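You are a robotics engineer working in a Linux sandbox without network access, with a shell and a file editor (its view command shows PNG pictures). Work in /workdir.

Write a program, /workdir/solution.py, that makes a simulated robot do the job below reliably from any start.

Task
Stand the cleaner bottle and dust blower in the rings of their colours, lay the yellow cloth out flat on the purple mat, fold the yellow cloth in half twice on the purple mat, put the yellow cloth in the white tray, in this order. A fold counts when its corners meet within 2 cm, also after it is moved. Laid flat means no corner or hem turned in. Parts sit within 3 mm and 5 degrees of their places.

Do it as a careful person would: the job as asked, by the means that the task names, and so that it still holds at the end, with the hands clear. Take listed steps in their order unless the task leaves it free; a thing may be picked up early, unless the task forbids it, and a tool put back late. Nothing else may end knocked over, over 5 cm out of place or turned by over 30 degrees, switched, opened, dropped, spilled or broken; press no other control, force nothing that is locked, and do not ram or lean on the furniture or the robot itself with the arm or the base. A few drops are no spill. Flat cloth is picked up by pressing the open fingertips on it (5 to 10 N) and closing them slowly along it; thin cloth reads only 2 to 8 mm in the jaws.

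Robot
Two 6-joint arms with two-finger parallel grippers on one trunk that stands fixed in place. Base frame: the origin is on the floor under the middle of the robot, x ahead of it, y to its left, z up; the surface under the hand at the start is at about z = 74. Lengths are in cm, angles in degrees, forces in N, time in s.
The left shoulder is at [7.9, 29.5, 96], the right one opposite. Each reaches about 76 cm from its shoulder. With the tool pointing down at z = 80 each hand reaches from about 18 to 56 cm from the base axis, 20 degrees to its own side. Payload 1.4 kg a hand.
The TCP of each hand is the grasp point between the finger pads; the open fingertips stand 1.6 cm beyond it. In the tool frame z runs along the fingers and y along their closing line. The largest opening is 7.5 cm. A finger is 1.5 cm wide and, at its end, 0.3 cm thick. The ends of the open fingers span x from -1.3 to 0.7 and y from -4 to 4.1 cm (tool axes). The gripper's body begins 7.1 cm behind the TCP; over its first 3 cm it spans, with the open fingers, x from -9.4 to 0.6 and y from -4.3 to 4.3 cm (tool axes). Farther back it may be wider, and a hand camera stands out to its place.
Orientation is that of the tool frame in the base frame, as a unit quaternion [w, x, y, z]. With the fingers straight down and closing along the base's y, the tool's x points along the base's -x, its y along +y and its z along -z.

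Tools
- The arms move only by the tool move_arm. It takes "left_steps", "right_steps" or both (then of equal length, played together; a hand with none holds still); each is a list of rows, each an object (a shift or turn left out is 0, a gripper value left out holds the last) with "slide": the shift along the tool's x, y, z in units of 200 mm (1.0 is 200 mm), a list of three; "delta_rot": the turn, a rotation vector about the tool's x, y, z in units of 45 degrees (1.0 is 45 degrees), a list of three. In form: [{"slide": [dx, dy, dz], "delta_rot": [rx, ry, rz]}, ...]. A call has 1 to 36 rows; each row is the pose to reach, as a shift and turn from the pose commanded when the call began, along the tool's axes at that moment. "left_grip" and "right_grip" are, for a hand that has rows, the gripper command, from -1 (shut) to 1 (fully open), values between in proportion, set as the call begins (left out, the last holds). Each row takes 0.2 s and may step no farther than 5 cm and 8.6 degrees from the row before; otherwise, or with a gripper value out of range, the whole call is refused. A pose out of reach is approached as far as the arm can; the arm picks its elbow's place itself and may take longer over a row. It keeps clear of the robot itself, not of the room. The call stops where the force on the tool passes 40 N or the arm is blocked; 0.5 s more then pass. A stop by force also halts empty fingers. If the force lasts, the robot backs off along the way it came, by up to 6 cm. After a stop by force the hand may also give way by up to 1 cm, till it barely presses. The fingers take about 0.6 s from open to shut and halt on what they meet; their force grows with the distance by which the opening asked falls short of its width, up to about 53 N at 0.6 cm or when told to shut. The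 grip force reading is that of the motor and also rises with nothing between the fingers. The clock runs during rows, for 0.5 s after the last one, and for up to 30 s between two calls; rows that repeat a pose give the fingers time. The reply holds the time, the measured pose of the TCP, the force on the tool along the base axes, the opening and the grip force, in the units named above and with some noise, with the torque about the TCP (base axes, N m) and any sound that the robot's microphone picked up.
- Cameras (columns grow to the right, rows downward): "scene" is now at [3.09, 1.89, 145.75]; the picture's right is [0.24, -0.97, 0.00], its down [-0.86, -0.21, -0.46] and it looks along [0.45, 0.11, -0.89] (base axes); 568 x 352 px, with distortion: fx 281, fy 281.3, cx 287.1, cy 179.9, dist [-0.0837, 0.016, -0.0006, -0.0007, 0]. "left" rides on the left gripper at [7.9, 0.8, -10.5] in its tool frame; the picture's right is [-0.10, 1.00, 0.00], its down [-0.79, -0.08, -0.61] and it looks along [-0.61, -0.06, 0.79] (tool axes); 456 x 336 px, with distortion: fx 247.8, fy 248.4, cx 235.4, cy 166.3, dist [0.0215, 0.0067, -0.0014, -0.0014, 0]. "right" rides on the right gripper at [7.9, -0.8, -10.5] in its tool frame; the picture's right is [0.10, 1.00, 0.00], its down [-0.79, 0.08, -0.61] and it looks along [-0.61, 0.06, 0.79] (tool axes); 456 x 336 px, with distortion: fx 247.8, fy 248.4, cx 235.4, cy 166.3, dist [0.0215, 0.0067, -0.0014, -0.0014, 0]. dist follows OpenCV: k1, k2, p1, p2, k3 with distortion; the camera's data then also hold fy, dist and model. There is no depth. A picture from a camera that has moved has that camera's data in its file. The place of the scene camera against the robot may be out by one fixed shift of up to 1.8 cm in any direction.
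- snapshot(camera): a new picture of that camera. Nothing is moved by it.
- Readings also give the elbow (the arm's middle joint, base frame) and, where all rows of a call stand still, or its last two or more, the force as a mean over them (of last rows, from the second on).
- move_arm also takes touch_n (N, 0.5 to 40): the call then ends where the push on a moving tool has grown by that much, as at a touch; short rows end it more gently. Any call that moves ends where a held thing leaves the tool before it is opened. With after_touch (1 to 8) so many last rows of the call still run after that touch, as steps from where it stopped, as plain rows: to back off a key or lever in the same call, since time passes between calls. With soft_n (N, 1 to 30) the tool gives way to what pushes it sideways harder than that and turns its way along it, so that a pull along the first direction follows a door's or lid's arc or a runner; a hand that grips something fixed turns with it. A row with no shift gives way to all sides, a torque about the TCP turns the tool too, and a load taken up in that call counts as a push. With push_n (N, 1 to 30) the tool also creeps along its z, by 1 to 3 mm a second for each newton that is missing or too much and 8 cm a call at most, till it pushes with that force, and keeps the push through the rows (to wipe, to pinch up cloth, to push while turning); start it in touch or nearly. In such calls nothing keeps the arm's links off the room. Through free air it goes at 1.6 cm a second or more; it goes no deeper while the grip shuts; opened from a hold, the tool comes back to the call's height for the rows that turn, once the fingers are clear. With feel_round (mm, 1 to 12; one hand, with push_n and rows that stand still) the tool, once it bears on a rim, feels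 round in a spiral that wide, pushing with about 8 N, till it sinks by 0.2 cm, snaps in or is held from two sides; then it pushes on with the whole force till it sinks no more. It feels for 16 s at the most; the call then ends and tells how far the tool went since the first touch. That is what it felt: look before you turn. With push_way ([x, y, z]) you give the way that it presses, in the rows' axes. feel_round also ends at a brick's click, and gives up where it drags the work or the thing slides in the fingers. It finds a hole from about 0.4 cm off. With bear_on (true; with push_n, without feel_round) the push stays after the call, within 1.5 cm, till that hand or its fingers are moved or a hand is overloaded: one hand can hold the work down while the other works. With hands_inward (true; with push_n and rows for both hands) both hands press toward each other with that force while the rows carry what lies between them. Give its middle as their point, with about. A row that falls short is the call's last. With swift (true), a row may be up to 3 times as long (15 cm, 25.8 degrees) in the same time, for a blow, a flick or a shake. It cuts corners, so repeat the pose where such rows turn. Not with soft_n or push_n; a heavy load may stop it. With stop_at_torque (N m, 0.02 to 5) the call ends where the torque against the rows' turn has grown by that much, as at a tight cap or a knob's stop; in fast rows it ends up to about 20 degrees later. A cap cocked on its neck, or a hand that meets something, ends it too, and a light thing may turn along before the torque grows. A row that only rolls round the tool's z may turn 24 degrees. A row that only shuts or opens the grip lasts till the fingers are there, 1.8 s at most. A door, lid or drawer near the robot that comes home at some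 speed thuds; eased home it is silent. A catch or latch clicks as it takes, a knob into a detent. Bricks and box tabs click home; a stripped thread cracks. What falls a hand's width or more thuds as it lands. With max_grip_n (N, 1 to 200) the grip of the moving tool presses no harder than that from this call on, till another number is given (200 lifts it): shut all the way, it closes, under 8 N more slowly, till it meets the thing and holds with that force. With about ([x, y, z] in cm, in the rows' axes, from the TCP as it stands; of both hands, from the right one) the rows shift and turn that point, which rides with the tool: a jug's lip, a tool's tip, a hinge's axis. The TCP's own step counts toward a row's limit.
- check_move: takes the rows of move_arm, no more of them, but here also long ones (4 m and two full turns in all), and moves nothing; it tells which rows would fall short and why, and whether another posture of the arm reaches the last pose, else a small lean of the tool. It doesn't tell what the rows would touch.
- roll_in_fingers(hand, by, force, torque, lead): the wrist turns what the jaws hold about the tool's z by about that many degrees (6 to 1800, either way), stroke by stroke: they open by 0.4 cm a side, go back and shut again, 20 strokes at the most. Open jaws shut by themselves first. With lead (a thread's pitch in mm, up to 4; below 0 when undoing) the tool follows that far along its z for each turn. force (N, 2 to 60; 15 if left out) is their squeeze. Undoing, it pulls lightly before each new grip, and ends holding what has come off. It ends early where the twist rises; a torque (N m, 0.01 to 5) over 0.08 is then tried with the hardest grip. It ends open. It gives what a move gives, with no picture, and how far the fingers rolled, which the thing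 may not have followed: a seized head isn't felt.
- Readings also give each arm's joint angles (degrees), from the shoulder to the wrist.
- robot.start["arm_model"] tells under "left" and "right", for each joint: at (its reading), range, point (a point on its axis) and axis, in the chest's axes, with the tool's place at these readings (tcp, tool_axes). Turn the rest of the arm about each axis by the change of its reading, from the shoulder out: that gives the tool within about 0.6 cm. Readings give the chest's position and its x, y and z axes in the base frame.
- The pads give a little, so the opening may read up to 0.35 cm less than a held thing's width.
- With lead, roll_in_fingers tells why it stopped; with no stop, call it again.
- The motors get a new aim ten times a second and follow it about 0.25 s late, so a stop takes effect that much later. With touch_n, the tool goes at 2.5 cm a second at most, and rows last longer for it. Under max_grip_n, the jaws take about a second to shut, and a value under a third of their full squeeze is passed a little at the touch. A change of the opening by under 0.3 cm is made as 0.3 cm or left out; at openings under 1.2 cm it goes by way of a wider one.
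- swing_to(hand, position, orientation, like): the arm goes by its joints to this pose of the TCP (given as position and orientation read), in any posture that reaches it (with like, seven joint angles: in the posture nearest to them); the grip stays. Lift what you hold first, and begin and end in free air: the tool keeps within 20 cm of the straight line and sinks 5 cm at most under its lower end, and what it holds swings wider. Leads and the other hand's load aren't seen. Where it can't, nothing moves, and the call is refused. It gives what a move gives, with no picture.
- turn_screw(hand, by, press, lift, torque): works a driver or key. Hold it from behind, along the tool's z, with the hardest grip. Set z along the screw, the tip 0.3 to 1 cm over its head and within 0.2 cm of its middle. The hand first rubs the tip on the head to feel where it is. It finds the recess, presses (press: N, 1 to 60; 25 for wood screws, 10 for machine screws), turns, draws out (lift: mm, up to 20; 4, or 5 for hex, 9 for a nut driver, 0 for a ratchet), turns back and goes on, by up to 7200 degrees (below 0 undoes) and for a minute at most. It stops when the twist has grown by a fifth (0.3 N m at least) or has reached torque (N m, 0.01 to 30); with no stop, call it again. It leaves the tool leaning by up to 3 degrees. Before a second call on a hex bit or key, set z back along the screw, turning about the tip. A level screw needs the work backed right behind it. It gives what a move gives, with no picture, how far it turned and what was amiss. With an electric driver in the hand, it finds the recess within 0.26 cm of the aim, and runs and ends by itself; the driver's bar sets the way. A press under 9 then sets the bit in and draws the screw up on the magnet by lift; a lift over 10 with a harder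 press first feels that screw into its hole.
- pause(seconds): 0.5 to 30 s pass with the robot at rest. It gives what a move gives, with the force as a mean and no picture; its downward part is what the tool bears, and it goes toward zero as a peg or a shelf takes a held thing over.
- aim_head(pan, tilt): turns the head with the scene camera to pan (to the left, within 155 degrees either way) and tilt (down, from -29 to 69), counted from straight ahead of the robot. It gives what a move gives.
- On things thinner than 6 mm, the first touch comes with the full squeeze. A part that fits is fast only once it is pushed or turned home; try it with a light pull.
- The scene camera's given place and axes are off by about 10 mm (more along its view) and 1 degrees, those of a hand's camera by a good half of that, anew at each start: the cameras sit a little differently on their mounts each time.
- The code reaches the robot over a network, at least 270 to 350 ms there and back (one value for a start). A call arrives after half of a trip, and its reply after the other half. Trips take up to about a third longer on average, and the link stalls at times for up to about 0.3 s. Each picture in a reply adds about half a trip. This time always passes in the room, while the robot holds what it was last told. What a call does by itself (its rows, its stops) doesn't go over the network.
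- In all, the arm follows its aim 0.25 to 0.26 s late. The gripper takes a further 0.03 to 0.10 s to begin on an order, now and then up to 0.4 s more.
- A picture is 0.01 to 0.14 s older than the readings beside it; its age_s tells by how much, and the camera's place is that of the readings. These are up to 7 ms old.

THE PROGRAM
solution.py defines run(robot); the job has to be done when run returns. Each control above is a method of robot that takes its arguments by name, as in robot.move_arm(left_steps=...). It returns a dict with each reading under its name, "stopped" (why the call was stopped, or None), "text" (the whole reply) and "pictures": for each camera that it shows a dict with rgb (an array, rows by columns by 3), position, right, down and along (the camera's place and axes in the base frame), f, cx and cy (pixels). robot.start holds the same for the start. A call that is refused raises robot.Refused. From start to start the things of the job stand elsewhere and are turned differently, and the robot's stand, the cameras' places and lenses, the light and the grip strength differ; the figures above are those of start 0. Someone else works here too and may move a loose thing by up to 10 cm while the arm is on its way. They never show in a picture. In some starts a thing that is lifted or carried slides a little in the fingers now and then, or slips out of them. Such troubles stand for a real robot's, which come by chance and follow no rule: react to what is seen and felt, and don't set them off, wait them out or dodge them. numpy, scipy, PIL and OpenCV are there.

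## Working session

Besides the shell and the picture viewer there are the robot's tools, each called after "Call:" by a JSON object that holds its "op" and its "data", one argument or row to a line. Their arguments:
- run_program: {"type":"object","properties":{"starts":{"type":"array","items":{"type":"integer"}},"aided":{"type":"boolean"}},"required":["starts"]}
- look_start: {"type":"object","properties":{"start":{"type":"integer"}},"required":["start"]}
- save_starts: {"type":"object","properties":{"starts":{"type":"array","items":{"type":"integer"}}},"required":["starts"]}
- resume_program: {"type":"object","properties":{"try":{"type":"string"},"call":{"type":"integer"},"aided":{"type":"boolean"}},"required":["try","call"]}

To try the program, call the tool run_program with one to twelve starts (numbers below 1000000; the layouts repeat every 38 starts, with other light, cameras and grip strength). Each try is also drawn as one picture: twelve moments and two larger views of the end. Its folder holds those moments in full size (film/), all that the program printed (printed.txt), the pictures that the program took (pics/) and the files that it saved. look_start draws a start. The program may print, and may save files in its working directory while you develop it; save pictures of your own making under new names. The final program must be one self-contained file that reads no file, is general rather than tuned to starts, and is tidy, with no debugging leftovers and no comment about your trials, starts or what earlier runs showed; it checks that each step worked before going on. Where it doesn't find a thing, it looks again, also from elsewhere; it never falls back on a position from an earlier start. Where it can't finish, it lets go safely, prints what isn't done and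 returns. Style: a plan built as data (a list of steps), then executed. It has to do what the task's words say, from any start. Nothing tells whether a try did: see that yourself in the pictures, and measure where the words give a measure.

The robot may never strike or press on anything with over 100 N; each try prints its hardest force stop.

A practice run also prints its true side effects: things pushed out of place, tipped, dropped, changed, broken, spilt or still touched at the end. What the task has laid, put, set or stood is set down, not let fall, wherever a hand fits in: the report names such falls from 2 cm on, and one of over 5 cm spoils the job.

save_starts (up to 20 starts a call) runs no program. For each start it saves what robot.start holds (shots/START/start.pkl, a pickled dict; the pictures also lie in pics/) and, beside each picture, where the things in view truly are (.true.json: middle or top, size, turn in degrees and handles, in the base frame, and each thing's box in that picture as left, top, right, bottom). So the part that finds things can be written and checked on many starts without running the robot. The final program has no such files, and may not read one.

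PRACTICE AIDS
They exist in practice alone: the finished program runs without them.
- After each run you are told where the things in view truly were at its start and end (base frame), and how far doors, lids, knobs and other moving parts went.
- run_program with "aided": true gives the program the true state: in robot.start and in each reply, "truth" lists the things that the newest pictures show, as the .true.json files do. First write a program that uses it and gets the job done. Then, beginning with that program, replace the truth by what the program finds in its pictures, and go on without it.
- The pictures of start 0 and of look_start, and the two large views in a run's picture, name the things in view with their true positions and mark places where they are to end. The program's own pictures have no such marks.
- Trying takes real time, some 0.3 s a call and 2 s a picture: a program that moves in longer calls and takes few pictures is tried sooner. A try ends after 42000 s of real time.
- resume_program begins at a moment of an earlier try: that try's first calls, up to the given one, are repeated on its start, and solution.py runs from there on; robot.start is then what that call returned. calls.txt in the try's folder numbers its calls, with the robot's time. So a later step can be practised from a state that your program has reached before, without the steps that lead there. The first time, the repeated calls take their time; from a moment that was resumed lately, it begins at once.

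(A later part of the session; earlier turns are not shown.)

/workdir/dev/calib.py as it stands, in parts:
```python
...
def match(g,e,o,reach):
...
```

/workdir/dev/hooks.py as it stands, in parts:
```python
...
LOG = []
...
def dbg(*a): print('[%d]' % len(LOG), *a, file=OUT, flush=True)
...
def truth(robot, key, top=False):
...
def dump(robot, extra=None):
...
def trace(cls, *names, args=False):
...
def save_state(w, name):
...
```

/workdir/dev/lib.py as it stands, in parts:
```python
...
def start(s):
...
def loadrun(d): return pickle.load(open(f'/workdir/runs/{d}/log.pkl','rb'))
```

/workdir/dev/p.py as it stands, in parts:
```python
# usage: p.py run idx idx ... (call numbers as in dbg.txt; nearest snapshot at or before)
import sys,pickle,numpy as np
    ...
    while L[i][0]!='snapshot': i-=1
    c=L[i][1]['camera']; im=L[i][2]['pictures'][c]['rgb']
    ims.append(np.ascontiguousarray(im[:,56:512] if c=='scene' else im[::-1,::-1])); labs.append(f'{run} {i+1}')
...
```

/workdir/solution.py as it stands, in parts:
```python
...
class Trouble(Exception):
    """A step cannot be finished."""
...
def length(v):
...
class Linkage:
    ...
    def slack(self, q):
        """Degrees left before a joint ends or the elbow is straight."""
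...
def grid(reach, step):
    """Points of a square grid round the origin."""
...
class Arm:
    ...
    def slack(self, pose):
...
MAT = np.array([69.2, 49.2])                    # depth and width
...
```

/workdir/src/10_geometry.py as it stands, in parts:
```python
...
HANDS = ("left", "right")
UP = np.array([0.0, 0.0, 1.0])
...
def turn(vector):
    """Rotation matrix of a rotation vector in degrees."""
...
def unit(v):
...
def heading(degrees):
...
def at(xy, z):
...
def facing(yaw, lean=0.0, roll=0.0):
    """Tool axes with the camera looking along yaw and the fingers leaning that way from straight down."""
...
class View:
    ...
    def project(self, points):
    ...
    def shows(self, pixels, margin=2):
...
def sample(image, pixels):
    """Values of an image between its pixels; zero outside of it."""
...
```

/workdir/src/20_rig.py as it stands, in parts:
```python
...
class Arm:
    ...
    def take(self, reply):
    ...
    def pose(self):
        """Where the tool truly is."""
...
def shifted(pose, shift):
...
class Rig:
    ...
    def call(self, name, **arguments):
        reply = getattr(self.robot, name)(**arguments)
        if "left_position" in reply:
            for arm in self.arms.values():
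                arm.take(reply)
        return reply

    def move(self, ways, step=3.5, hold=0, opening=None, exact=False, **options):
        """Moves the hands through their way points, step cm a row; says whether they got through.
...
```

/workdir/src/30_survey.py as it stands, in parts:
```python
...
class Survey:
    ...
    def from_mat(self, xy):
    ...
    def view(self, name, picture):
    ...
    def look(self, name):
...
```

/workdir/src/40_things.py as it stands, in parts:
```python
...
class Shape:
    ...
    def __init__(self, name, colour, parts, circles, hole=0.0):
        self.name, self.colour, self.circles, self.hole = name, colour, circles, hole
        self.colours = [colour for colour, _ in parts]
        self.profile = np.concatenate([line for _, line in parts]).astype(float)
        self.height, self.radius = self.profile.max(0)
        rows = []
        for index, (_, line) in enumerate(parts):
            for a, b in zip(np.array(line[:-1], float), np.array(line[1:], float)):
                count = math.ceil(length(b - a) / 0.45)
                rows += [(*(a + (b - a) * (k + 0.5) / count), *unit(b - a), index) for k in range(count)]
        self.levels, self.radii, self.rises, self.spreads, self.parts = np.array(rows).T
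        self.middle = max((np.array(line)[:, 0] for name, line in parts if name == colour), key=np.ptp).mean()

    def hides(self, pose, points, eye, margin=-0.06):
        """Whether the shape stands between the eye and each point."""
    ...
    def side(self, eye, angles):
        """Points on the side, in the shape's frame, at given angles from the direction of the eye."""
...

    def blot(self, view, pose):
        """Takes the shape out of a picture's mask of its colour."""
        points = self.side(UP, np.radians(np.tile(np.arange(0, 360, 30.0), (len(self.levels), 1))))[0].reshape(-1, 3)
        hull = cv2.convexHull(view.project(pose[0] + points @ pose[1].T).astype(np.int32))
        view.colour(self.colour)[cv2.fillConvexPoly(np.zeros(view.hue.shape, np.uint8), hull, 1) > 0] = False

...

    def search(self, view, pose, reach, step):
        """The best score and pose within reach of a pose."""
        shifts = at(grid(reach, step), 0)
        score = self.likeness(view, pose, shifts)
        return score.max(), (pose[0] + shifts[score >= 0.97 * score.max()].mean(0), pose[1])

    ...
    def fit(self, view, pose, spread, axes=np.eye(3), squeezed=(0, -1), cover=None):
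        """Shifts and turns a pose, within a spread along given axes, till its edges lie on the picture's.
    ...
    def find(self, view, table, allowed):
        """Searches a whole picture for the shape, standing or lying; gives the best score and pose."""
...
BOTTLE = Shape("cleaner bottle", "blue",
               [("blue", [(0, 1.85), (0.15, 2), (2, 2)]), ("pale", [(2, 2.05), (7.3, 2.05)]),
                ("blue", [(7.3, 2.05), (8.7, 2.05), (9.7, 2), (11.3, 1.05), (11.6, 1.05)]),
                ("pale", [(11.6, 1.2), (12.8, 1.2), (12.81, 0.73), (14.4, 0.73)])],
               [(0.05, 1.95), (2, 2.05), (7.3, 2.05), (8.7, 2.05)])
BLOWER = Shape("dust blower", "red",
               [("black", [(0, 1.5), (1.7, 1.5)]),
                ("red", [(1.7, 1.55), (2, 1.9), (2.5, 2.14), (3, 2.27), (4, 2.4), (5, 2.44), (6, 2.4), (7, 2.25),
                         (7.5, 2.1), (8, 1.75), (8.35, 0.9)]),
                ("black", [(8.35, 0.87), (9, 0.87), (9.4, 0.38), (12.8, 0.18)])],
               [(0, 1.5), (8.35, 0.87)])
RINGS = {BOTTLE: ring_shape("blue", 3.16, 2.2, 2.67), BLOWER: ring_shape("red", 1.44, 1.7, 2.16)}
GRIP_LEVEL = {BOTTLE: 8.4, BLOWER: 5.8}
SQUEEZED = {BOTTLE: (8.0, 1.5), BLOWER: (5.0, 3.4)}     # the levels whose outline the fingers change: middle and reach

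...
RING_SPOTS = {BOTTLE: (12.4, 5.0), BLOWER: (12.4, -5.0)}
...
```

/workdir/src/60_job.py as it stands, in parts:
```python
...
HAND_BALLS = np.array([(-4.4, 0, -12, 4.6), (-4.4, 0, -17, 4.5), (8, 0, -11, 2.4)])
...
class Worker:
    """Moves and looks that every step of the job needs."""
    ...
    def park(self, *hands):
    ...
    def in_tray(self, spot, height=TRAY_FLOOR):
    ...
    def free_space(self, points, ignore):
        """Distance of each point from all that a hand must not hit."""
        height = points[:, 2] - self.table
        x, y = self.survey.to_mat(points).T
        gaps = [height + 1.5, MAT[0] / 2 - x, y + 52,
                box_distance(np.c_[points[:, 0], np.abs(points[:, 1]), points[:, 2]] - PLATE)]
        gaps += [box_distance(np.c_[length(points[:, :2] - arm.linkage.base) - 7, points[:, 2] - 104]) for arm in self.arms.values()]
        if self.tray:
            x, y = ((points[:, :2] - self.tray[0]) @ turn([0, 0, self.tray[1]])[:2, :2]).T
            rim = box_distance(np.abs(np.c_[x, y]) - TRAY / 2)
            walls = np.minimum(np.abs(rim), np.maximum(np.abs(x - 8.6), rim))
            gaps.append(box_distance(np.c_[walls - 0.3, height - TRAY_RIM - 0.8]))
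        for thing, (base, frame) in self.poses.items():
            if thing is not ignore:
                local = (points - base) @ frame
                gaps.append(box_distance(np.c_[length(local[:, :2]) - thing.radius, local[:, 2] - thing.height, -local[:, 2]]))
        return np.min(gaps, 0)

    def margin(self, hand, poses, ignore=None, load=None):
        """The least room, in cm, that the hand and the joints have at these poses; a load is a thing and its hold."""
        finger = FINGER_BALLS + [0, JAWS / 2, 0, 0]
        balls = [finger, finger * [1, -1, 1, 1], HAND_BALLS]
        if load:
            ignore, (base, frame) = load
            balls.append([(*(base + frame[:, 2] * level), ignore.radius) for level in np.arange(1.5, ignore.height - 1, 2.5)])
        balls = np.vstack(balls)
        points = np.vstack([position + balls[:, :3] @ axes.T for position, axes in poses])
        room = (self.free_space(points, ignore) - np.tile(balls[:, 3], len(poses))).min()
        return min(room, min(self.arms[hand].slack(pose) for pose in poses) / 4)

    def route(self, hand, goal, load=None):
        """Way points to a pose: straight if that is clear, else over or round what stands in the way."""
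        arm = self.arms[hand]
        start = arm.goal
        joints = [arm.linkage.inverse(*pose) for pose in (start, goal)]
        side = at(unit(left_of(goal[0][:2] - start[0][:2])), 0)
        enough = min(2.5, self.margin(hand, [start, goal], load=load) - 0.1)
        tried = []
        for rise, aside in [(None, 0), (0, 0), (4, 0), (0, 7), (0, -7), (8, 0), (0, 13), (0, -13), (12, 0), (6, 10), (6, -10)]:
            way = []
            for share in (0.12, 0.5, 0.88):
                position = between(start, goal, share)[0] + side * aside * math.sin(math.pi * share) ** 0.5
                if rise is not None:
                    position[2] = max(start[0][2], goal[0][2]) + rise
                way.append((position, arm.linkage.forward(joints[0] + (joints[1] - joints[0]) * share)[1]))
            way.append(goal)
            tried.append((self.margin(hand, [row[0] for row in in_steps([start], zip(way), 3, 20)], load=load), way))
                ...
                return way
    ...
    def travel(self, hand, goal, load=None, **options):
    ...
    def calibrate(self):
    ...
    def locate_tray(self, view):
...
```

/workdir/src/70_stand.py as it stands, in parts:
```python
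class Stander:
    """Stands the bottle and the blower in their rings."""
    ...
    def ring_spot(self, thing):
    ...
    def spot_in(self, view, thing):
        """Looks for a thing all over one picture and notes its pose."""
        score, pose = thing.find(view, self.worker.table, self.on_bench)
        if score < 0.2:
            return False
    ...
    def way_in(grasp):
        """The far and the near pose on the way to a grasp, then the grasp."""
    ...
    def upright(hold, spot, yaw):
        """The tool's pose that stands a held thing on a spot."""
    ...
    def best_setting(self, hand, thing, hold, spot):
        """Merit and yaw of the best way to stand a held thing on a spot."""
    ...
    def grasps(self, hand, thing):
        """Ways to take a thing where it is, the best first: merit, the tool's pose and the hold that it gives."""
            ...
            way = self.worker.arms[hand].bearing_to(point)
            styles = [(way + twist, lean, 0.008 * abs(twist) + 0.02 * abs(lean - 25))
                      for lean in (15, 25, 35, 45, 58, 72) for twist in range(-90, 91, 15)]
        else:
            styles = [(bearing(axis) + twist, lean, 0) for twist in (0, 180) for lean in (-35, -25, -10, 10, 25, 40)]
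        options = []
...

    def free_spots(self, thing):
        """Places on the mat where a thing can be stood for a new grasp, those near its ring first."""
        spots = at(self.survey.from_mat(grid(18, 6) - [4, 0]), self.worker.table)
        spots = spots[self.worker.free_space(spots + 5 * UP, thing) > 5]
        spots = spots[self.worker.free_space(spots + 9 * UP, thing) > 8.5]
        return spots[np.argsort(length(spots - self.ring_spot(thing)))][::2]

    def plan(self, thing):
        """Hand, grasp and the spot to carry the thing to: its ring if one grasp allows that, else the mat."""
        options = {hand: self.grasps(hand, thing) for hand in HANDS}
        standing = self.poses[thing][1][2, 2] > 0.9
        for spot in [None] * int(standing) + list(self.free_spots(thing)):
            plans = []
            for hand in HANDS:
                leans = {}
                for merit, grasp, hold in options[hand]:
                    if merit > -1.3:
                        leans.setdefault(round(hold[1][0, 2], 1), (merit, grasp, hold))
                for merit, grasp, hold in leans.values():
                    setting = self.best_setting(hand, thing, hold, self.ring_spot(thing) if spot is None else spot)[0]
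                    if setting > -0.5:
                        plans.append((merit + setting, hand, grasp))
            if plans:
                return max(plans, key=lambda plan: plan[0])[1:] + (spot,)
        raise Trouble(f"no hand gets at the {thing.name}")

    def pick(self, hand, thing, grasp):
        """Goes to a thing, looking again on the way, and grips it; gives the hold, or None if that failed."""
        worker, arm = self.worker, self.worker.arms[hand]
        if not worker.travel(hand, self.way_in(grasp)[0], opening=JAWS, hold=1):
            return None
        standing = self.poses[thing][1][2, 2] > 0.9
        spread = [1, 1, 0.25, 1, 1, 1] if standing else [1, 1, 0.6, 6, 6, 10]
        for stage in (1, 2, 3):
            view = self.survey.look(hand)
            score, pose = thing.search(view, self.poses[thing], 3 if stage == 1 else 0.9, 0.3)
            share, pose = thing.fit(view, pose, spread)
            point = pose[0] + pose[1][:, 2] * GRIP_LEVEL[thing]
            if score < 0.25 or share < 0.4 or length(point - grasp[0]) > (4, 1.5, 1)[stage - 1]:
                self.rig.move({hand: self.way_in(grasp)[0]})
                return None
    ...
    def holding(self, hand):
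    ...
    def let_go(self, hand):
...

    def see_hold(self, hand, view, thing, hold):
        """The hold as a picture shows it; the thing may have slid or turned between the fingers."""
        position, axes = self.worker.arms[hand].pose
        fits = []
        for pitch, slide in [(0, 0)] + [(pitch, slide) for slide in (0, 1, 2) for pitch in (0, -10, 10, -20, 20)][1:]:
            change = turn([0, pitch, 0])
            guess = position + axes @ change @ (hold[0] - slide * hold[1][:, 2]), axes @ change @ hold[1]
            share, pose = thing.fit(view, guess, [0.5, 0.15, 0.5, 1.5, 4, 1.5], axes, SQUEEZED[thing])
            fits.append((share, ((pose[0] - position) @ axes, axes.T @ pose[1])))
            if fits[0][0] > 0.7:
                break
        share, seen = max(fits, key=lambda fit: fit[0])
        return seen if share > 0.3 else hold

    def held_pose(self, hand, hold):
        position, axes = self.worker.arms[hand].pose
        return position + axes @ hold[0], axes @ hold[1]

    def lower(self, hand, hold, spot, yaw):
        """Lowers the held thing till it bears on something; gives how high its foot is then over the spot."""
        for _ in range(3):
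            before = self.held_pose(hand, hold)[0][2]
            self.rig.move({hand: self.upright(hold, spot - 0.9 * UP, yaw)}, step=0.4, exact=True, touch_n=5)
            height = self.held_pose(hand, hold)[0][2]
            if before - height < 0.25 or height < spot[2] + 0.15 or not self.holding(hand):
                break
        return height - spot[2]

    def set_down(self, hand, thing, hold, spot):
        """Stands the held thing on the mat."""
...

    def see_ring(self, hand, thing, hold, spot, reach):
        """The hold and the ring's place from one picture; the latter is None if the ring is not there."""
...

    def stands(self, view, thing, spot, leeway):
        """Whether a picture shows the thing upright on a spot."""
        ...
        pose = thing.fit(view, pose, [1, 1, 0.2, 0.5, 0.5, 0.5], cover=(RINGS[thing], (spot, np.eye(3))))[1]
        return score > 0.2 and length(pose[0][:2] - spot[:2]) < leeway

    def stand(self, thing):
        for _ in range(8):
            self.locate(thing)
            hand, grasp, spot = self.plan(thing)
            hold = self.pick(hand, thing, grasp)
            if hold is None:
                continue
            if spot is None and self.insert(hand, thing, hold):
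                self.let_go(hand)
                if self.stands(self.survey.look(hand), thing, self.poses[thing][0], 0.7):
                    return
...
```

View /workdir/view/a.png

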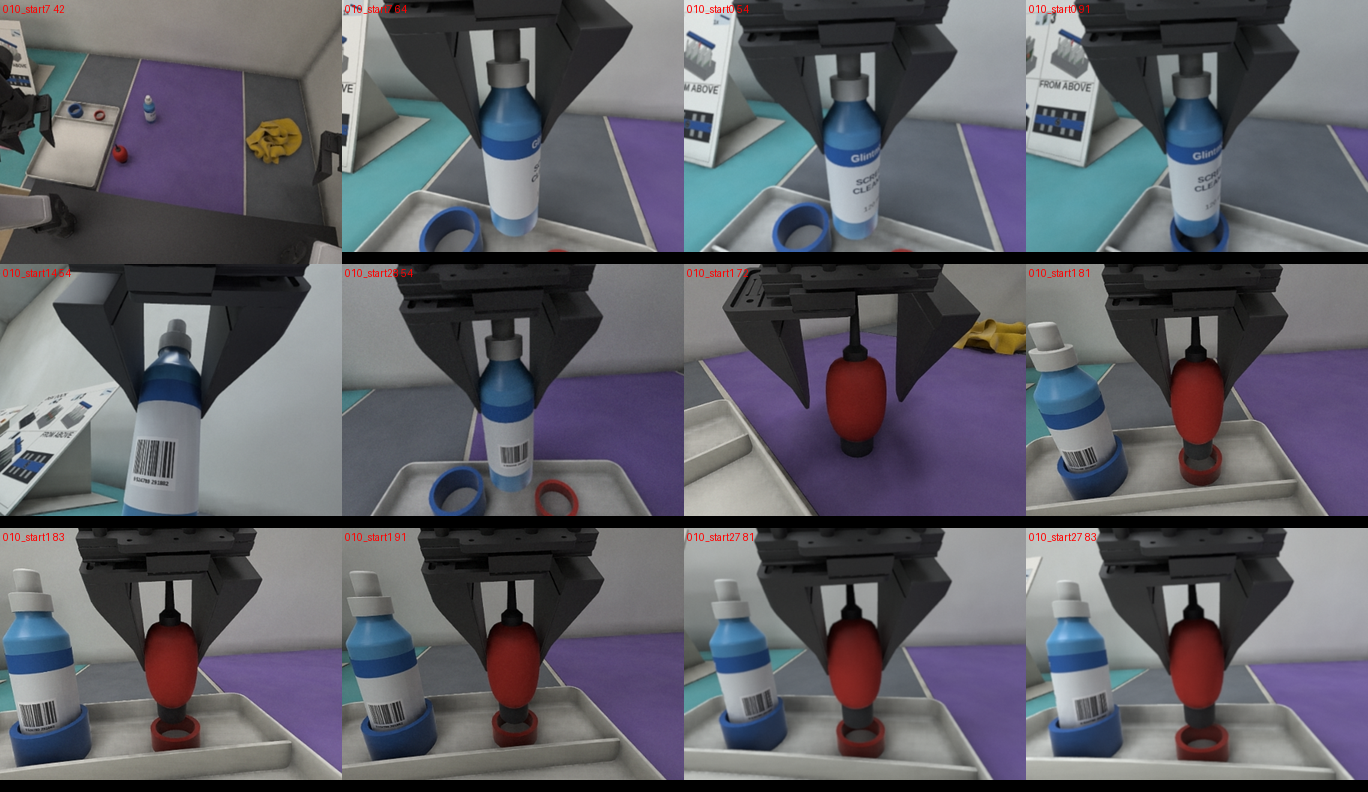

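```bash
cd /workdir && cat > dev/replay.py <<'EOF'
exec(open('/workdir/dev/lib.py').read())
class Fake:
    def __init__(s,D): s.start=D['start']; s.log=D['log']; s.i=0
    def __getattr__(s,name):
        def f(**kw):
            n,k,r,dt=s.log[s.i]; s.i+=1
            assert n==name,(n,name,s.i); return r
        return f
def replay(run,state=None):
    D=loadrun(run); f=Fake(D)
    if state:
        S=pickle.load(open(f'/workdir/runs/{state}.pkl','rb')); f.start.update(S['start'])
        w=Worker(f); sv=w.survey; sv.state,sv.prior,sv.mounts,w.tray=S['state'],S['prior'],S['mounts'],S['tray']
        for h,a in w.arms.items(): a.offsets=sv.state[sv.PARTS[h]][:6]
    else:
        w=Worker(f); w.calibrate()
    w.log=D['log']; w.extra=D['extra']; return w
def view_at(w,n):
    "view of the snapshot at or before call n (1-based)"
    i=n-1
    while w.log[i][0]!='snapshot': i-=1
    j=i
    while j>=0 and 'left_position' not in w.log[j][2]: j-=1
    for a in w.arms.values(): a.take(w.log[j][2] if j>=0 else w.rig.robot.start)
    c=w.log[i][1]['camera']; v=w.survey.view(c,w.log[i][2]['pictures'][c]); v.truth={t['name'].split()[-1]+('_top' if 'top' in t else ''):t for t in w.log[i][2].get('truth',[])}; v.n=i+1
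    return v
EOF
python - <<'EOF'
p='/workdir/src/40_things.py'; s=open(p).read()
old=s[s.index("    def blot(self"):s.index("    def search(self")]
new='''    def blot(self, view, pose, margin=0.0):
        """Takes the shape out of a picture's mask of its colour."""
        points, out = self.side(UP, np.radians(np.tile(np.arange(0, 360, 30.0), (len(self.levels), 1))))
        pixels = view.project(pose[0] + (points + margin * out).reshape(-1, 3) @ pose[1].T)
        hull = cv2.convexHull(np.clip(pixels, -2000, 2000).astype(np.int32))
        view.colour(self.colour)[cv2.fillConvexPoly(np.zeros(view.hue.shape, np.uint8), hull, 1) > 0] = False

    def likeness(self, view, pose, shifts=np.zeros((1, 3))):
        """How well the picture shows the shape's colours at a pose, for each shift of it."""
        eye = (view.position - pose[0]) @ pose[1]
        points, out = self.side(eye, np.radians(np.tile(np.arange(-165, 180, 30.0), (len(self.levels), 1))))
        normals = out * self.rises[:, None, None] - UP * self.spreads[:, None, None]
        front = np.sum(normals * unit(eye - points), -1) > 0.2
        parts, points = np.tile(self.parts[:, None], 12)[front], pose[0] + points[front] @ pose[1].T
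        seen = ~self.hides(pose, points, view.position)
        score = np.ones(len(shifts))
        for index, colour in enumerate(self.colours):
            spots = points[seen & (parts == index)]
            if len(spots) > 2:
                pixels = view.project(spots + shifts[:, None])
                share = np.where(view.shows(pixels, 0), sample(view.colour(colour), pixels), 0.6).mean(1)
                score *= share if index == self.main else 0.5 + share / 2
        return score

'''
s=s.replace(old,new)
s=s.replace('''        self.middle = max((np.array(line)[:, 0] for name, line in parts if name == colour), key=np.ptp).mean()
''','''        self.main = max(index for index, name in enumerate(self.colours) if name == colour)
        self.middle = self.levels[self.parts == self.main].mean()
''')
s=s.replace("BOTTLE: 8.4, BLOWER: 5.8}","BOTTLE: 8.0, BLOWER: 5.9}")
s=s.replace("SQUEEZED = {BOTTLE: (8.0, 1.5), BLOWER: (5.0, 3.4)} ","SQUEEZED = {BOTTLE: (7.8, 1.5), BLOWER: (5.4, 2.9)} ")
open(p,'w').write(s)
EOF
cat > dev/t2.py <<'EOF'
exec(open('dev/replay.py').read())
import re
for s in (1,27,0,28,5,2,20):
    run=f'010_start{s}'; w=replay(run); st=Stander(w); print('==',s)
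    lines=open(f'runs/{run}/dbg.txt').read().split('\n')
    v=view_at(w,42); w.locate_tray(v); T=v.truth
    o=''
    for k,sh in (('bottle',BOTTLE),('blower',BLOWER)):
        RINGS[sh].blot(v,(st.ring_spot(sh),np.eye(3)),1); sc,p=sh.find(v,w.table,st.on_bench); o+=' %s %.2f %s'%(k,sc,p[0][:2]-T[k]['centre'][:2])
    print(o); sh=BOTTLE; cnt=0
    for l in lines:
        m=re.match(r'\[(\d+)\] (\w+)',l)
        if not m: continue
        n=int(m[1])
        if m[2]=='DONE': sh=BLOWER; cnt=0
        if m[2]=='pick' and 'None' not in l:
            v=view_at(w,n); k='bottle' if sh is BOTTLE else 'blower'; a=w.arms['left']
            g=a.pose; sc,p=sh.search(v,(at(g[0],w.table),np.eye(3)),.9,.3); q,p=sh.fit(v,p,[1,1,.25,1,1,1]); hold=((p[0]-g[0])@g[1]*[1,0,1],g[1].T@p[1]); print(' pick',hold[0])
        if m[2]=='see_ring' and cnt<5:
            cnt+=1
            v=view_at(w,n); tp,tR=a.pose; g=(tp+tR@hold[0],tR@hold[1])
            q,p=sh.fit(v,g,[.35,.15,.35,1.5,2,1.5],tR,SQUEEZED[sh]); lk=sh.likeness(v,p)[0]
            sh.blot(v,p); sc,r=RINGS[sh].search(v,(st.ring_spot(sh),np.eye(3)),2.4,.3); q2,r2=RINGS[sh].fit(v,r,[1,1,.25,.3,.3,.3],cover=(sh,p))
            ringt=at(np.array(T['tray']['centre'][:2])+turn([0,0,T['tray']['yaw']+90])[:2,:2]@RING_SPOTS[sh],74.4)
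            print('  ',n,k,'%.2f %.2f'%(q,lk),(p[0]-tp)@tR,'ring %.2f %.2f'%(sc,q2),r[0][:2],r2[0],'err',p[0]+p[1][:,2]*sh.height/2-r2[0]-(v.truth[k]['centre']-ringt))
EOF
python dev/t2.py
```

```text
== 1
 bottle 0.37 [-0.62  0.21] blower 0.68 [-0.83  0.03]
 pick [3.55 0.   7.56]
   54 bottle 0.91 0.41 [ 3.6  -0.05  7.55] ring 0.75 0.98 [47.23 41.98] [47.27 42.19 74.27] err [ 0.05 -0.04  0.04]
   57 bottle 0.91 0.43 [ 3.65 -0.05  7.54] ring 0.66 0.86 [47.23 41.98] [47.29 42.   74.21] err [-0.07 -0.1   0.14]
   59 bottle 0.90 0.46 [ 3.65 -0.01  7.55] ring 0.68 0.56 [47.38 41.98] [47.58 42.11 74.38] err [-0.35 -0.17 -0.02]
 pick [ 2.42 -0.    5.3 ]
   78 blower 0.46 0.80 [ 2.49 -0.    5.41] ring 0.86 0.98 [47.21 32.28] [47.33 32.22 74.32] err [ 0.49 -0.11 -0.1 ]
   81 blower 0.46 0.78 [ 2.44 -0.06  5.45] ring 0.71 0.91 [47.21 31.98] [47.28 31.98 74.26] err [ 0.4  -0.02 -0.14]
   83 blower 0.51 0.75 [ 2.28 -0.    5.49] ring 0.68 0.89 [47.21 32.28] [47.31 32.1  74.31] err [0.42 0.01 0.1 ]
   89 blower 0.51 0.80 [2.51 0.01 5.37] ring 0.70 0.87 [47.21 31.98] [47.27 31.96 74.27] err [ 0.34  0.   -0.08]
   91 blower 0.50 0.86 [ 2.44 -0.05  5.43] ring 0.67 0.92 [47.36 32.28] [47.32 32.13 74.29] err [ 0.4  -0.08  0.04]
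== 27
 bottle 0.48 [-1.64  0.19] blower 0.56 [-1.5   0.37]
 pick [ 3.72 -0.    7.46]
   54 bottle 0.74 0.48 [ 3.3  -0.09  7.47] ring 0.75 0.94 [51.01 37.45] [51.39 37.36 74.13] err [0.08 0.   0.07]
   57 bottle 0.72 0.49 [ 3.27 -0.04  7.49] ring 0.65 0.47 [51.61 37.15] [51.63 37.14 74.27] err [-0.23  0.01 -0.03]
   59 bottle 0.66 0.55 [ 3.28 -0.1   7.5 ] ring 0.70 0.58 [51.76 37.15] [51.81 37.16 74.34] err [-0.49 -0.02 -0.11]
 pick [ 3.4  -0.    4.62]
   78 blower 0.47 0.81 [ 2.94 -0.04  4.66] ring 0.75 0.93 [50.94 27.23] [51.44 27.42 74.16] err [ 0.14 -0.06 -0.02]
   81 blower 0.23 0.76 [ 3.24 -0.02  4.47] ring 0.59 0.59 [51.47 27.35] [51.51 27.23 74.2 ] err [-0.27 -0.12 -0.08]
   83 blower 0.28 0.76 [ 3.21 -0.05  4.49] ring 0.64 0.82 [51.17 27.15] [51.5  27.19 74.19] err [-0.23 -0.1  -0.01]
== 0
 bottle 0.69 [-0.85 -0.08] blower 0.47 [-0.69 -0.54]
 pick [ 3.4  -0.    7.61]
   54 bottle 0.83 0.48 [3.83 0.11 7.66] ring 0.80 1.00 [52.85 51.78] [52.74 51.76 74.56] err [-0.05 -0.17  0.17]
   57 bottle 0.86 0.49 [3.54 0.12 7.59] ring 0.78 1.00 [52.85 51.78] [52.78 51.7  74.54] err [-0.1  -0.14  0.14]
   60 bottle 0.85 0.49 [3.78 0.13 7.67] ring 0.83 0.98 [52.85 51.78] [52.81 51.68 74.56] err [-0.05 -0.13  0.2 ]
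 pick [3.3  0.   7.65]
   83 bottle 0.88 0.46 [3.57 0.16 7.64] ring 0.80 0.98 [52.7  51.78] [52.71 51.79 74.56] err [-0.03 -0.07  0.14]
   86 bottle 0.86 0.43 [3.53 0.19 7.6 ] ring 0.86 0.98 [52.85 52.08] [52.77 51.88 74.6 ] err [-0.06 -0.11  0.19]
 pick [3.5  0.   4.64]
   119 blower 0.59 0.66 [ 3.32 -0.03  4.55] ring 0.80 0.94 [52.64 41.78] [52.75 41.84 74.46] err [-0.12 -0.24  0.08]
   122 blower 0.50 0.68 [ 3.46 -0.11  4.51] ring 0.65 0.92 [52.64 41.48] [52.8  41.57 74.38] err [-0.18 -0.19  0.18]
   124 blower 0.55 0.72 [ 3.27 -0.09  4.59] ring 0.75 0.95 [52.79 41.78] [52.83 41.61 74.47] err [-0.05 -0.17  0.12]
   130 blower 0.23 0.71 [3.6  0.02 4.44] ring 0.72 1.00 [52.09 41.73] [52.63 41.72 74.45] err [-0.41 -0.2  -0.12]
   132 blower 0.35 0.77 [ 3.36 -0.01  4.63] ring 0.64 0.90 [52.79 41.48] [52.76 41.59 74.41] err [-0.23 -0.2   0.18]
== 28
 bottle 0.42 [-0.19  0.03] blower 0.71 [0.01 0.29]
 pick [ 3.47 -0.    7.69]
   54 bottle 0.89 0.39 [ 3.57 -0.13  7.75] ring 0.71 0.60 [56.59 33.45] [57.12 33.34 74.32] err [ 0.3  -0.06 -0.13]
   57 bottle 0.89 0.40 [ 3.55 -0.14  7.72] ring 0.74 0.95 [57.34 33.5 ] [57.36 33.36 74.27] err [ 0.04 -0.04  0.09]
   60 bottle 0.92 0.39 [ 3.57 -0.09  7.75] ring 0.73 0.97 [57.04 33.35] [57.36 33.15 74.26] err [ 0.07 -0.11  0.07]
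 pick [ 3.48 -0.    7.62]
 pick [ 3.43 -0.    7.57]
   102 bottle 0.79 0.40 [ 3.61 -0.12  7.86] ring 0.69 0.74 [56.54 33.45] [57.16 33.37 74.31] err [ 0.08 -0.1   0.1 ]
   105 bottle 0.77 0.40 [ 3.61 -0.11  7.86] ring 0.74 0.97 [57.24 33.55] [57.36 33.38 74.28] err [-0.08 -0.08  0.2 ]
 pick [2.66 0.   5.21]
   128 blower 0.45 0.71 [ 2.4  -0.01  5.14] ring 0.72 0.97 [56.52 23.21] [56.76 23.32 74.2 ] err [0.01 0.05 0.06]
   131 blower 0.29 0.63 [2.71 0.07 4.95] ring 0.50 0.91 [56.97 23.06] [56.68 23.16 74.34] err [-0.3   0.09 -0.08]
   133 blower 0.34 0.65 [ 2.97 -0.03  4.96] ring 0.57 0.81 [56.82 23.06] [56.73 23.1  74.28] err [-0.51  0.11 -0.06]
   139 blower 0.43 0.69 [2.43 0.03 5.18] ring 0.78 0.93 [56.22 23.36] [56.71 23.31 74.14] err [-0.04  0.09 -0.06]
   141 blower 0.45 0.69 [2.46 0.03 5.21] ring 0.71 0.25 [55.32 23.56] [55.7  23.49 74.46] err [ 1.02 -0.27 -0.35]
== 5
 bottle 0.66 [ 0.1  -0.19] blower 0.48 [ 0.1  -0.36]
 pick [ 3.39 -0.    7.66]
   54 bottle 0.88 0.59 [ 3.61 -0.03  7.82] ring 0.82 0.98 [58.16 47.01] [58.11 46.92 74.47] err [ 0.04 -0.08  0.04]
   57 bottle 0.92 0.57 [ 3.52 -0.1   7.76] ring 0.86 0.95 [58.16 47.01] [58.22 46.98 74.55] err [-0.08 -0.07  0.14]
   60 bottle 0.92 0.71 [ 3.67 -0.11  7.81] ring 0.73 0.65 [58.76 47.01] [58.65 46.95 74.52] err [-0.51 -0.2   0.1 ]
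   62 bottle 0.87 0.67 [ 3.77 -0.06  7.85] ring 0.69 0.51 [58.46 47.01] [58.53 46.93 74.48] err [-0.42 -0.15  0.09]
   67 bottle 0.92 0.61 [ 3.71 -0.07  7.84] ring 0.62 0.29 [55.96 46.41] [55.88 46.46 74.49] err [2.29 0.31 0.09]
 pick [2.84 0.   5.07]
   94 blower 0.53 0.60 [2.35 0.06 5.06] ring 0.73 0.94 [58.06 37.01] [58.22 36.97 74.43] err [-0.25  0.1   0.08]
   97 blower 0.43 0.58 [ 3.24 -0.09  4.76] ring 0.59 0.86 [58.36 36.71] [58.27 36.72 74.41] err [-0.94  0.    0.11]
   99 blower 0.43 0.62 [2.83 0.06 4.85] ring 0.61 0.81 [58.36 36.71] [58.25 36.73 74.44] err [-0.66  0.11  0.17]
== 2
 bottle 0.48 [ 0.99 -0.04] blower 0.71 [ 0.82 -0.09]
 pick [3.64 0.   7.61]
   54 bottle 0.88 0.43 [ 3.37 -0.21  7.66] ring 0.83 0.98 [49.8 52. ] [49.88 51.93 74.4 ] err [-0.11 -0.02  0.18]
   57 bottle 0.85 0.48 [ 3.37 -0.19  7.7 ] ring 0.63 0.57 [50.25 51.95] [50.38 51.92 74.47] err [-0.51 -0.22  0.11]
   59 bottle 0.87 0.52 [ 3.4  -0.17  7.68] ring 0.72 0.55 [50.25 51.85] [50.16 51.8  74.4 ] err [-0.27 -0.08  0.22]
 pick [2.57 0.   5.23]
   78 blower 0.44 0.75 [2.61 0.04 5.28] ring 0.82 0.97 [49.68 41.85] [49.83 41.89 74.4 ] err [-0.04  0.04  0.09]
   81 blower 0.49 0.74 [2.6  0.   5.25] ring 0.66 0.89 [49.98 41.85] [49.86 41.71 74.4 ] err [-0.02  0.08  0.08]
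   83 blower 0.44 0.74 [2.7  0.03 5.18] ring 0.63 0.86 [49.98 41.85] [49.91 41.7  74.41] err [-0.07  0.07  0.12]
== 20
 bottle 0.54 [-0.39 -0.24] blower 0.53 [-0.34 -0.11]
 pick [ 2.02 -0.    8.11]
   54 bottle 0.92 0.42 [ 2.25 -0.07  8.27] ring 0.60 0.97 [52.39 46.73] [52.35 46.8  74.25] err [-0.03 -0.14  0.06]
   57 bottle 0.94 0.58 [ 2.26 -0.08  8.27] ring 0.59 0.59 [52.99 46.73] [52.81 46.68 74.35] err [-0.4  -0.13  0.05]
   59 bottle 0.93 0.72 [ 2.28 -0.06  8.25] ring 0.61 0.57 [52.99 46.73] [52.88 46.63 74.34] err [-0.49 -0.19  0.15]
 pick [ 2.51 -0.    5.14]
   79 blower 0.56 0.71 [2.58 0.01 5.21] ring 0.88 0.94 [52.07 36.73] [52.22 36.78 74.25] err [ 0.12 -0.04 -0.1 ]
   82 blower 0.56 0.78 [ 2.6  -0.04  5.19] ring 0.70 0.86 [52.07 36.73] [52.17 36.68 74.22] err [ 0.09 -0.03  0.02]
   84 blower 0.52 0.80 [ 2.52 -0.05  5.29] ring 0.68 0.91 [52.07 36.73] [52.19 36.55 74.23] err [ 0.08 -0.02  0.01]
```

```bash
cd /workdir && python - <<'EOF'
p='/workdir/src/70_stand.py'; s=open(p).read()
s=s.replace('''        score, pose = thing.find(view, self.worker.table, self.on_bench)
        if score < 0.2:''','''        RINGS[thing].blot(view, (self.ring_spot(thing), np.eye(3)), 1.0)
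        score, pose = thing.find(view, self.worker.table, self.on_bench)
        if score < 0.18:''')
s=s.replace("0.02 * abs(lean - 25))","0.02 * abs(lean - 22))").replace("(15, 25, 35, 45, 58, 72)","(14, 22, 32, 44, 56, 64, 72)")
s=s.replace("if score < 0.25 or share < 0.4 or","if score < 0.2 or share < 0.4 or")
old=s[s.index("    def see_hold("):s.index("    def held_pose(")]
new='''    def see_hold(self, hand, view, thing, hold):
        """The hold as a picture shows it; the thing may have slid or turned between the fingers."""
        position, axes = self.worker.arms[hand].pose
        guesses = []
        for pitch in range(-40, 41, 8):
            change = axes @ turn([0, pitch, 0])
            pose, slides = (position + change @ hold[0], change @ hold[1]), np.arange(-1, 4.1, 0.5)
            scores = thing.likeness(view, pose, -slides[:, None] * pose[1][:, 2])
            guesses += [(score * (1 if pitch or slide else 1.3) - 0.002 * abs(pitch), shifted(pose, -slide * pose[1][:, 2]))
                        for score, slide in zip(scores, slides)]
        pose = max(guesses, key=lambda guess: guess[0])[1]
        along = np.c_[np.cross(axes[:, 1], pose[1][:, 2]), axes[:, 1], pose[1][:, 2]]
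        share, pose = thing.fit(view, pose, [0.1, 0.15, 0.4, 1.5, 3, 1], along, SQUEEZED[thing])
        return ((pose[0] - position) @ axes, axes.T @ pose[1]) if share > 0.25 else hold

'''
s=s.replace(old,new)
old=s[s.index("    def lower("):s.index("    def set_down(")]
new='''    def lower(self, hand, hold, spot, yaw):
        """Lowers the held thing till it bears on something; gives how high its foot is then over the spot."""
        for touch in (5, 7, 8, 9):
            before = self.held_pose(hand, hold)[0][2]
            self.rig.move({hand: self.upright(hold, spot - 0.9 * UP, yaw)}, step=0.4, exact=touch == 5, touch_n=touch)
            height = self.held_pose(hand, hold)[0][2]
            if (touch > 5 and before - height < 0.25) or height < spot[2] + 0.3 or not self.holding(hand):
                break
        return height - spot[2]

'''
s=s.replace(old,new)
old=s[s.index("    def see_ring("):s.index("    def stands(")]
new='''    def beside_ring(self, hand, thing, hold, yaw):
        """A pose with the held thing next to its ring, from which the camera sees all of the ring."""
        spot, options = self.ring_spot(thing), []
        for dip in (0, 15, 30, 45):
            for back in (2.5, 6, 10, 14):
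                for side in (-6, 6):
                    shift = at(side * heading(yaw + 90) - back * heading(yaw), max(RINGS[thing].height, 2.6) + 1.8)
                    position, axes = self.upright(hold, spot + shift, yaw)
                    pose = position, axes @ turn([0, dip, 0])
                    x, _, z = (spot - position) @ pose[1] - HAND_BALLS[2, :3]
                    margin = self.worker.margin(hand, [pose], load=(thing, hold))
                    options.append((min(margin, 1) + min(-x / z - 0.27, 0) * 10 - 0.01 * dip - 0.03 * back, pose))
        return max(options, key=lambda option: option[0])[1]

    def see_ring(self, hand, thing, hold):
        """The hold and the ring's place from one picture; the latter is None if the ring is not there."""
        view = self.survey.look(hand)
        hold = self.see_hold(hand, view, thing, hold)
        ring, held = RINGS[thing], self.held_pose(hand, hold)
        thing.blot(view, held)
        score, pose = ring.search(view, (self.ring_spot(thing), np.eye(3)), 3, 0.3)
        fits = [ring.fit(view, shifted(pose, shift * view.axes[:, 1] * [1, 1, 0]), [1, 1, 0.25, 0.3, 0.3, 0.3], cover=(thing, held))
                for shift in (0, -0.5, 0.5)]
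        share, pose = max(fits, key=lambda fit: fit[0])
        return hold, pose[0] if share > 0.6 and score > 0.4 else None

    def line_up(self, hand, thing, hold, spot, yaw):
        """The ring's place, corrected sideways by a picture with the held thing over it."""
        view, held, along = self.survey.look(hand), self.held_pose(hand, hold), turn([0, 0, yaw])
        share, pose = RINGS[thing].fit(view, (spot, np.eye(3)), [0.03, 0.3, 0.03, 0.1, 0.1, 0.1], along, cover=(thing, held))
        return pose[0] if share > 0.4 else spot

    def insert(self, hand, thing, hold):
        """Carries the held thing to its ring and lowers it in; gives whether it stands there, and the hold."""
        worker, rim = self.worker, RINGS[thing].height
        for nudge in [(0, 0), (0, 0), (0.4, 0), (-0.4, 0), (0, 0.4), (0, -0.4), (0.75, 0), (-0.75, 0)]:
            yaw = self.best_setting(hand, thing, hold, self.ring_spot(thing))[1]
            worker.travel(hand, self.beside_ring(hand, thing, hold, yaw), (thing, hold), step=2.5, hold=1)
            if not self.holding(hand):
                break
            hold, spot = self.see_ring(hand, thing, hold)
            if spot is None:
                worker.locate_tray(self.survey.look("scene"))
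                continue
            merit, yaw = self.best_setting(hand, thing, hold, spot)
            if merit < -0.7:
                break
            self.rig.move({hand: self.upright(hold, spot + (rim + 2.2) * UP, yaw)}, step=1.5, exact=True)
            self.rig.move({hand: self.upright(hold, spot + (rim + 1.4) * UP, yaw)}, step=0.5, hold=1, exact=True)
            spot = self.line_up(hand, thing, hold, spot, yaw) + turn([0, 0, yaw]) @ at(nudge, 0)
            self.rig.move({hand: self.upright(hold, spot + (rim + 0.6) * UP, yaw)}, step=0.5, hold=1, exact=True)
            if self.holding(hand) and self.lower(hand, hold, spot, yaw) < 0.7 and self.holding(hand):
                self.poses[thing] = spot, np.eye(3)
                return True, hold
            if not self.holding(hand):
                break
            clear = spot[2] + rim + 2 - self.held_pose(hand, hold)[0][2]
            self.rig.move({hand: shifted(worker.arms[hand].goal, max(clear, 1.5) * UP)}, step=1)
        return False, hold

'''
s=s.replace(old,new)
s=s.replace('''            if spot is None and self.insert(hand, thing, hold):
                self.let_go(hand)
                if self.stands(self.survey.look(hand), thing, self.poses[thing][0], 0.7):''','''            seated, hold = self.insert(hand, thing, hold) if spot is None else (False, hold)
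            if seated:
                self.let_go(hand)
                if self.stands(self.survey.look(hand), thing, self.poses[thing][0], 1.0):''')
s=s.replace("return score > 0.2 and length","return score > 0.18 and length")
open(p,'w').write(s)
p='/workdir/src/20_rig.py'; s=open(p).read()
open(p,'w').write(s)
EOF
cat > dev/t2.py <<'EOF'
exec(open('dev/lib.py').read())
import time
class F: pass
rng=np.random.default_rng(0)
print(np.array(facing(0,30)@turn([0,10,0]))[:,2], facing(0,30)[:,2])
for s in (1,0,27):
    d,T=start(s); f=F(); f.start=d; w=Worker(f); st=Stander(w)
    w.survey.state[33:36]=[*T['mat_top']['top'][:2],T['mat_top']['yaw']+90]; w.tray=(np.array(T['tray']['centre'][:2]),T['tray']['yaw']+90)
    for sh in (BOTTLE,BLOWER):
      for where in ('mat','tray'):
        o=''
        for i in range(12):
            w.poses.clear()
            if sh is BLOWER: w.poses[BOTTLE]=(st.ring_spot(BOTTLE),np.eye(3))
            fr=turn([0,0,i*30])@turn([0,90,0])
            c=at(w.survey.from_mat([rng.uniform(-18,8),rng.uniform(-5,18)]),74+sh.radius) if where=='mat' else w.in_tray([rng.uniform(-9,2),rng.uniform(-7,7)],.4+sh.radius)
            w.poses[sh]=(c-fr[:,2]*sh.height/2,fr); t0=time.time()
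            try:
                h,g,spot=st.plan(sh); hold=((w.poses[sh][0]-g[0])@g[1],g[1].T@fr); a=hold[1][:,2]
                o+=' %s%d(%.0fs)'%(h[0],round(math.degrees(math.atan2(-a[0],-a[2]))),time.time()-t0)
            except Trouble as e: o+=' X(%.1f)'%max(st.grasps(h,sh)[0][0] for h in HANDS)
        print(s,sh.name,where,o)
EOF
python dev/t2.py
```

```text
[ 0.34  0.   -0.94] [ 0.5   0.   -0.87]
1 cleaner bottle mat  X(1.5) l65(0s) X(1.5) l65(0s) X(1.5) r55(0s) r-50(0s) l55(0s) r-50(0s) r-50(1s) r55(0s) X(1.5)
1 cleaner bottle tray  l65(0s) X(0.4) l80(0s) l65(0s) l65(0s) l65(0s) X(1.3) X(1.5) l65(0s) l65(0s) l55(0s) l65(0s)
1 dust blower mat  l65(0s) X(1.5) X(1.5) l-50(0s) l-50(0s) r55(0s) X(1.5) l65(0s) l55(0s) l65(0s) r55(0s) X(1.5)
1 dust blower tray  l65(0s) l65(0s) X(1.5) l55(0s) l65(0s) l65(0s) X(1.5) X(1.3) l55(0s) l65(0s) l55(0s) X(0.9)
0 cleaner bottle mat  l80(0s) X(1.5) X(1.5) X(-5.1) X(1.5) X(1.5) r55(0s) l55(0s) X(1.5) X(1.5) X(1.5) X(1.5)
0 cleaner bottle tray  l80(0s) X(1.5) l80(0s) l80(0s) l80(0s) l65(0s) X(1.5) X(1.5) X(1.5) l65(0s) l55(0s) X(1.5)
0 dust blower mat  X(1.5) X(1.5) X(1.5) l55(0s) l-50(0s) l-50(0s) l-50(0s) l55(0s) l55(0s) l65(0s) X(1.5) X(1.5)
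0 dust blower tray  X(1.5) X(1.0) X(1.5) X(1.5) X(1.5) l65(0s) l-50(0s) X(1.5) l-50(0s) l55(0s) l65(0s) l65(0s)
27 cleaner bottle mat  X(1.5) X(-2.0) l55(0s) X(-16.9) r65(0s) r55(0s) X(1.5) X(1.5) X(1.5) r55(0s) r55(0s) r80(0s)
27 cleaner bottle tray  l80(0s) l80(0s) X(1.5) l55(0s) l65(0s) X(1.5) X(1.5) X(1.5) l55(0s) l65(0s) l55(0s) l80(0s)
27 dust blower mat  X(1.5) X(1.5) X(1.5) l65(0s) X(1.5) r55(0s) X(1.5) l55(0s) r-50(0s) r55(0s) X(1.5) X(1.5)
27 dust blower tray  l65(0s) X(1.5) l65(0s) X(1.5) l65(0s) l55(0s) X(1.5) X(1.1) l55(0s) l65(0s) X(1.5) X(1.5)
```

```bash
cd /workdir && python - <<'EOF'
p='/workdir/src/60_job.py'; s=open(p).read()
s=s.replace('''"""Distance of each point from all that a hand must not hit."""''','''"""Distance of each point from all on and round the table that a hand must not hit."""''')
s=s.replace("gaps = [height + 1.5, MAT[0] / 2 - x, y + 52,","gaps = [MAT[0] / 2 - x, y + 52,")
old=s[s.index("        points = np.vstack([position + balls"):s.index("    def route(")]
new='''        points = np.vstack([position + balls[:, :3] @ axes.T for position, axes in poses])
        may_touch = np.tile(balls[:, 2] > -3, len(poses))
        gaps = np.minimum(self.free_space(points, ignore), points[:, 2] - self.table + 2.5 * may_touch)
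        return min((gaps - np.tile(balls[:, 3], len(poses))).min(), min(self.arms[hand].slack(pose) for pose in poses) / 4)

'''
s=s.replace(old,new)
open(p,'w').write(s)
p='/workdir/src/70_stand.py'; s=open(p).read()
s=s.replace("(-35, -25, -10, 10, 25, 40)","(-33, -22, -10, 10, 25, 35, 44)")
old=s[s.index("    def free_spots("):s.index("    def pick(")]
new='''    def free_spots(self, thing):
        """Places on the mat where a thing can be put down for a new grasp, those near its ring first."""
        spots = at(self.survey.from_mat(grid(18, 6) - [4, 0]), self.worker.table)
        spots = spots[self.worker.free_space(spots + 3 * UP, thing) > 8]
        return spots[np.argsort(length(spots - self.ring_spot(thing)))][::2]

    def plan(self, thing):
        """Hand, grasp and the spot to stand the thing on: None for its ring, if one grasp allows that."""
        options = {}
        for hand in HANDS:
            for merit, grasp, hold in self.grasps(hand, thing):
                if merit > -1.3:
                    options.setdefault((hand, round(math.atan2(hold[1][0, 2], hold[1][2, 2]), 1)), (merit, grasp, hold))
        standing = self.poses[thing][1][2, 2] > 0.9
        for spot in [None] * int(standing) + list(self.free_spots(thing)):
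            plans = []
            for (hand, _), (merit, grasp, hold) in options.items():
                setting = self.best_setting(hand, thing, hold, self.ring_spot(thing) if spot is None else spot)[0]
                if setting > -0.3:
                    plans.append((merit + setting, hand, grasp, spot))
            if plans:
                return max(plans, key=lambda plan: plan[0])[1:]
        return None

    def lay_anew(self, thing):
        """Lays a fallen thing down where a hand can take it so as to stand it up."""
        merit, grasp, hand = max(((*self.grasps(hand, thing)[0][:2], hand) for hand in HANDS), key=lambda option: option[0])
        if merit < -1.3:
            raise Trouble(f"no hand gets at the {thing.name}")
        hold = self.pick(hand, thing, grasp)
        if hold is None:
            return
        for spot in self.free_spots(thing)[::-1]:
            for twist in (80, -80, 120, -120, 40, -40, 0):
                pose = spot + thing.radius * UP, turn([0, 0, twist]) @ grasp[1]
                if self.worker.margin(hand, self.way_in(pose), load=(thing, hold)) > 1:
                    self.poses[thing] = pose[0] + pose[1] @ hold[0], pose[1] @ hold[1]
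                    if self.plan(thing):
                        self.worker.travel(hand, shifted(pose, 4 * UP), (thing, hold), step=2.5)
                        self.rig.move({hand: shifted(pose, -0.3 * UP)}, step=0.5, touch_n=7)
                        return self.let_go(hand)
        self.rig.move({hand: grasp}, step=0.5, touch_n=7)
        self.let_go(hand)
        raise Trouble(f"the {thing.name} cannot be stood up")

'''
s=s.replace(old,new)
s=s.replace('''            hand, grasp, spot = self.plan(thing)
''','''            plan = self.plan(thing)
            if plan is None:
                self.lay_anew(thing)
                continue
            hand, grasp, spot = plan
''')
s=s.replace("for _ in range(8):\n            self.locate","for _ in range(10):\n            self.locate")
open(p,'w').write(s)
p='/workdir/dev/t2.py'; s=open(p).read()
s=s.replace("h,g,spot=st.plan(sh);","h,g,spot=st.plan(sh) or (_ for _ in ()).throw(Trouble());")
open(p,'w').write(s)
EOF
python dev/t2.py
cat > dev/e6.py <<'EOF'
trace(Stander, 'spot_in', 'plan', 'pick', 'see_ring', 'line_up', 'lower', 'insert', 'stands', 'set_down', 'lay_anew')
def run(robot):
    w = Worker(robot); st = Stander(w)
    try:
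        w.calibrate()
        dbg('mat', w.survey.state[33:37])
        for thing in (BOTTLE, BLOWER):
            st.stand(thing); dbg('DONE', thing.name, LOG[-2][2].get('t'))
        w.park()
        save_state(w, 'stood')
    except Trouble as e:
        print('Trouble', e)
    finally:
        dump(robot)
EOF
cat src/*.py dev/hooks.py dev/e6.py > solution.py
cat > dev/d.sh <<'EOF'
#!/bin/bash
# d.sh run-prefix lines starts...
r=$1; n=$2; shift 2
for s in "$@"; do echo == $s; sed 's/R(z=[^)]*)//g; s/the force on the tool changed.*//; s/stopped in row/row/' /workdir/runs/${r}_start$s/dbg.txt | grep -v "spot_in  -> True\|locate_tray  -> True" | cut -c1-${W:-150} | head -$n; done
EOF
chmod +x dev/d.sh
```

```text
[ 0.34  0.   -0.94] [ 0.5   0.   -0.87]
1 cleaner bottle mat  X(1.5) l68(0s) X(1.5) l68(0s) l-46(0s) r57(0s) l-46(0s) l57(0s) r-46(0s) r-46(1s) r57(0s) X(1.5)
1 cleaner bottle tray  l68(0s) X(0.4) l68(0s) l68(0s) l68(0s) l68(0s) X(1.3) X(1.5) l68(0s) l68(0s) l57(0s) l68(0s)
1 dust blower mat  l68(0s) X(1.5) X(1.5) l-46(0s) l-46(0s) r57(0s) X(1.5) l57(0s) l57(0s) l57(0s) r57(0s) X(1.5)
1 dust blower tray  l68(0s) l68(0s) l68(0s) l57(0s) l57(0s) l68(0s) X(1.5) X(1.3) l57(0s) l57(0s) l57(0s) X(0.9)
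0 cleaner bottle mat  X(1.5) X(1.5) X(1.5) X(-5.1) l-46(0s) l-46(0s) r57(0s) l57(0s) X(1.5) X(1.5) X(1.5) X(1.5)
0 cleaner bottle tray  l68(0s) X(1.5) l68(0s) l68(0s) l68(0s) l68(0s) l-46(0s) X(1.5) l-46(0s) l68(0s) l68(0s) l68(0s)
0 dust blower mat  X(1.5) l68(0s) l68(0s) l57(0s) l-46(0s) l-46(0s) l-46(0s) l57(0s) l57(0s) l57(0s) X(1.5) X(1.5)
0 dust blower tray  X(1.5) X(1.0) l68(0s) X(1.5) l68(0s) l68(0s) l-46(0s) X(1.5) l-46(0s) l57(0s) l57(0s) l57(0s)
27 cleaner bottle mat  X(1.5) X(1.5) l68(0s) X(-18.0) r68(0s) r68(0s) r-46(1s) r-46(0s) r-46(1s) r57(0s) r68(0s) X(1.5)
27 cleaner bottle tray  X(1.5) X(1.5) l68(0s) l57(0s) l68(0s) X(1.5) X(1.5) X(1.5) l57(0s) l68(0s) l57(0s) l68(0s)
27 dust blower mat  X(1.5) X(1.5) X(1.5) l68(0s) X(1.5) r57(0s) X(1.5) l57(0s) r-46(0s) r57(0s) X(1.5) X(1.5)
27 dust blower tray  l68(0s) l68(0s) l57(0s) l57(0s) l68(0s) l57(0s) X(1.5) X(1.1) l57(0s) l57(0s) l68(0s) l68(0s)
```

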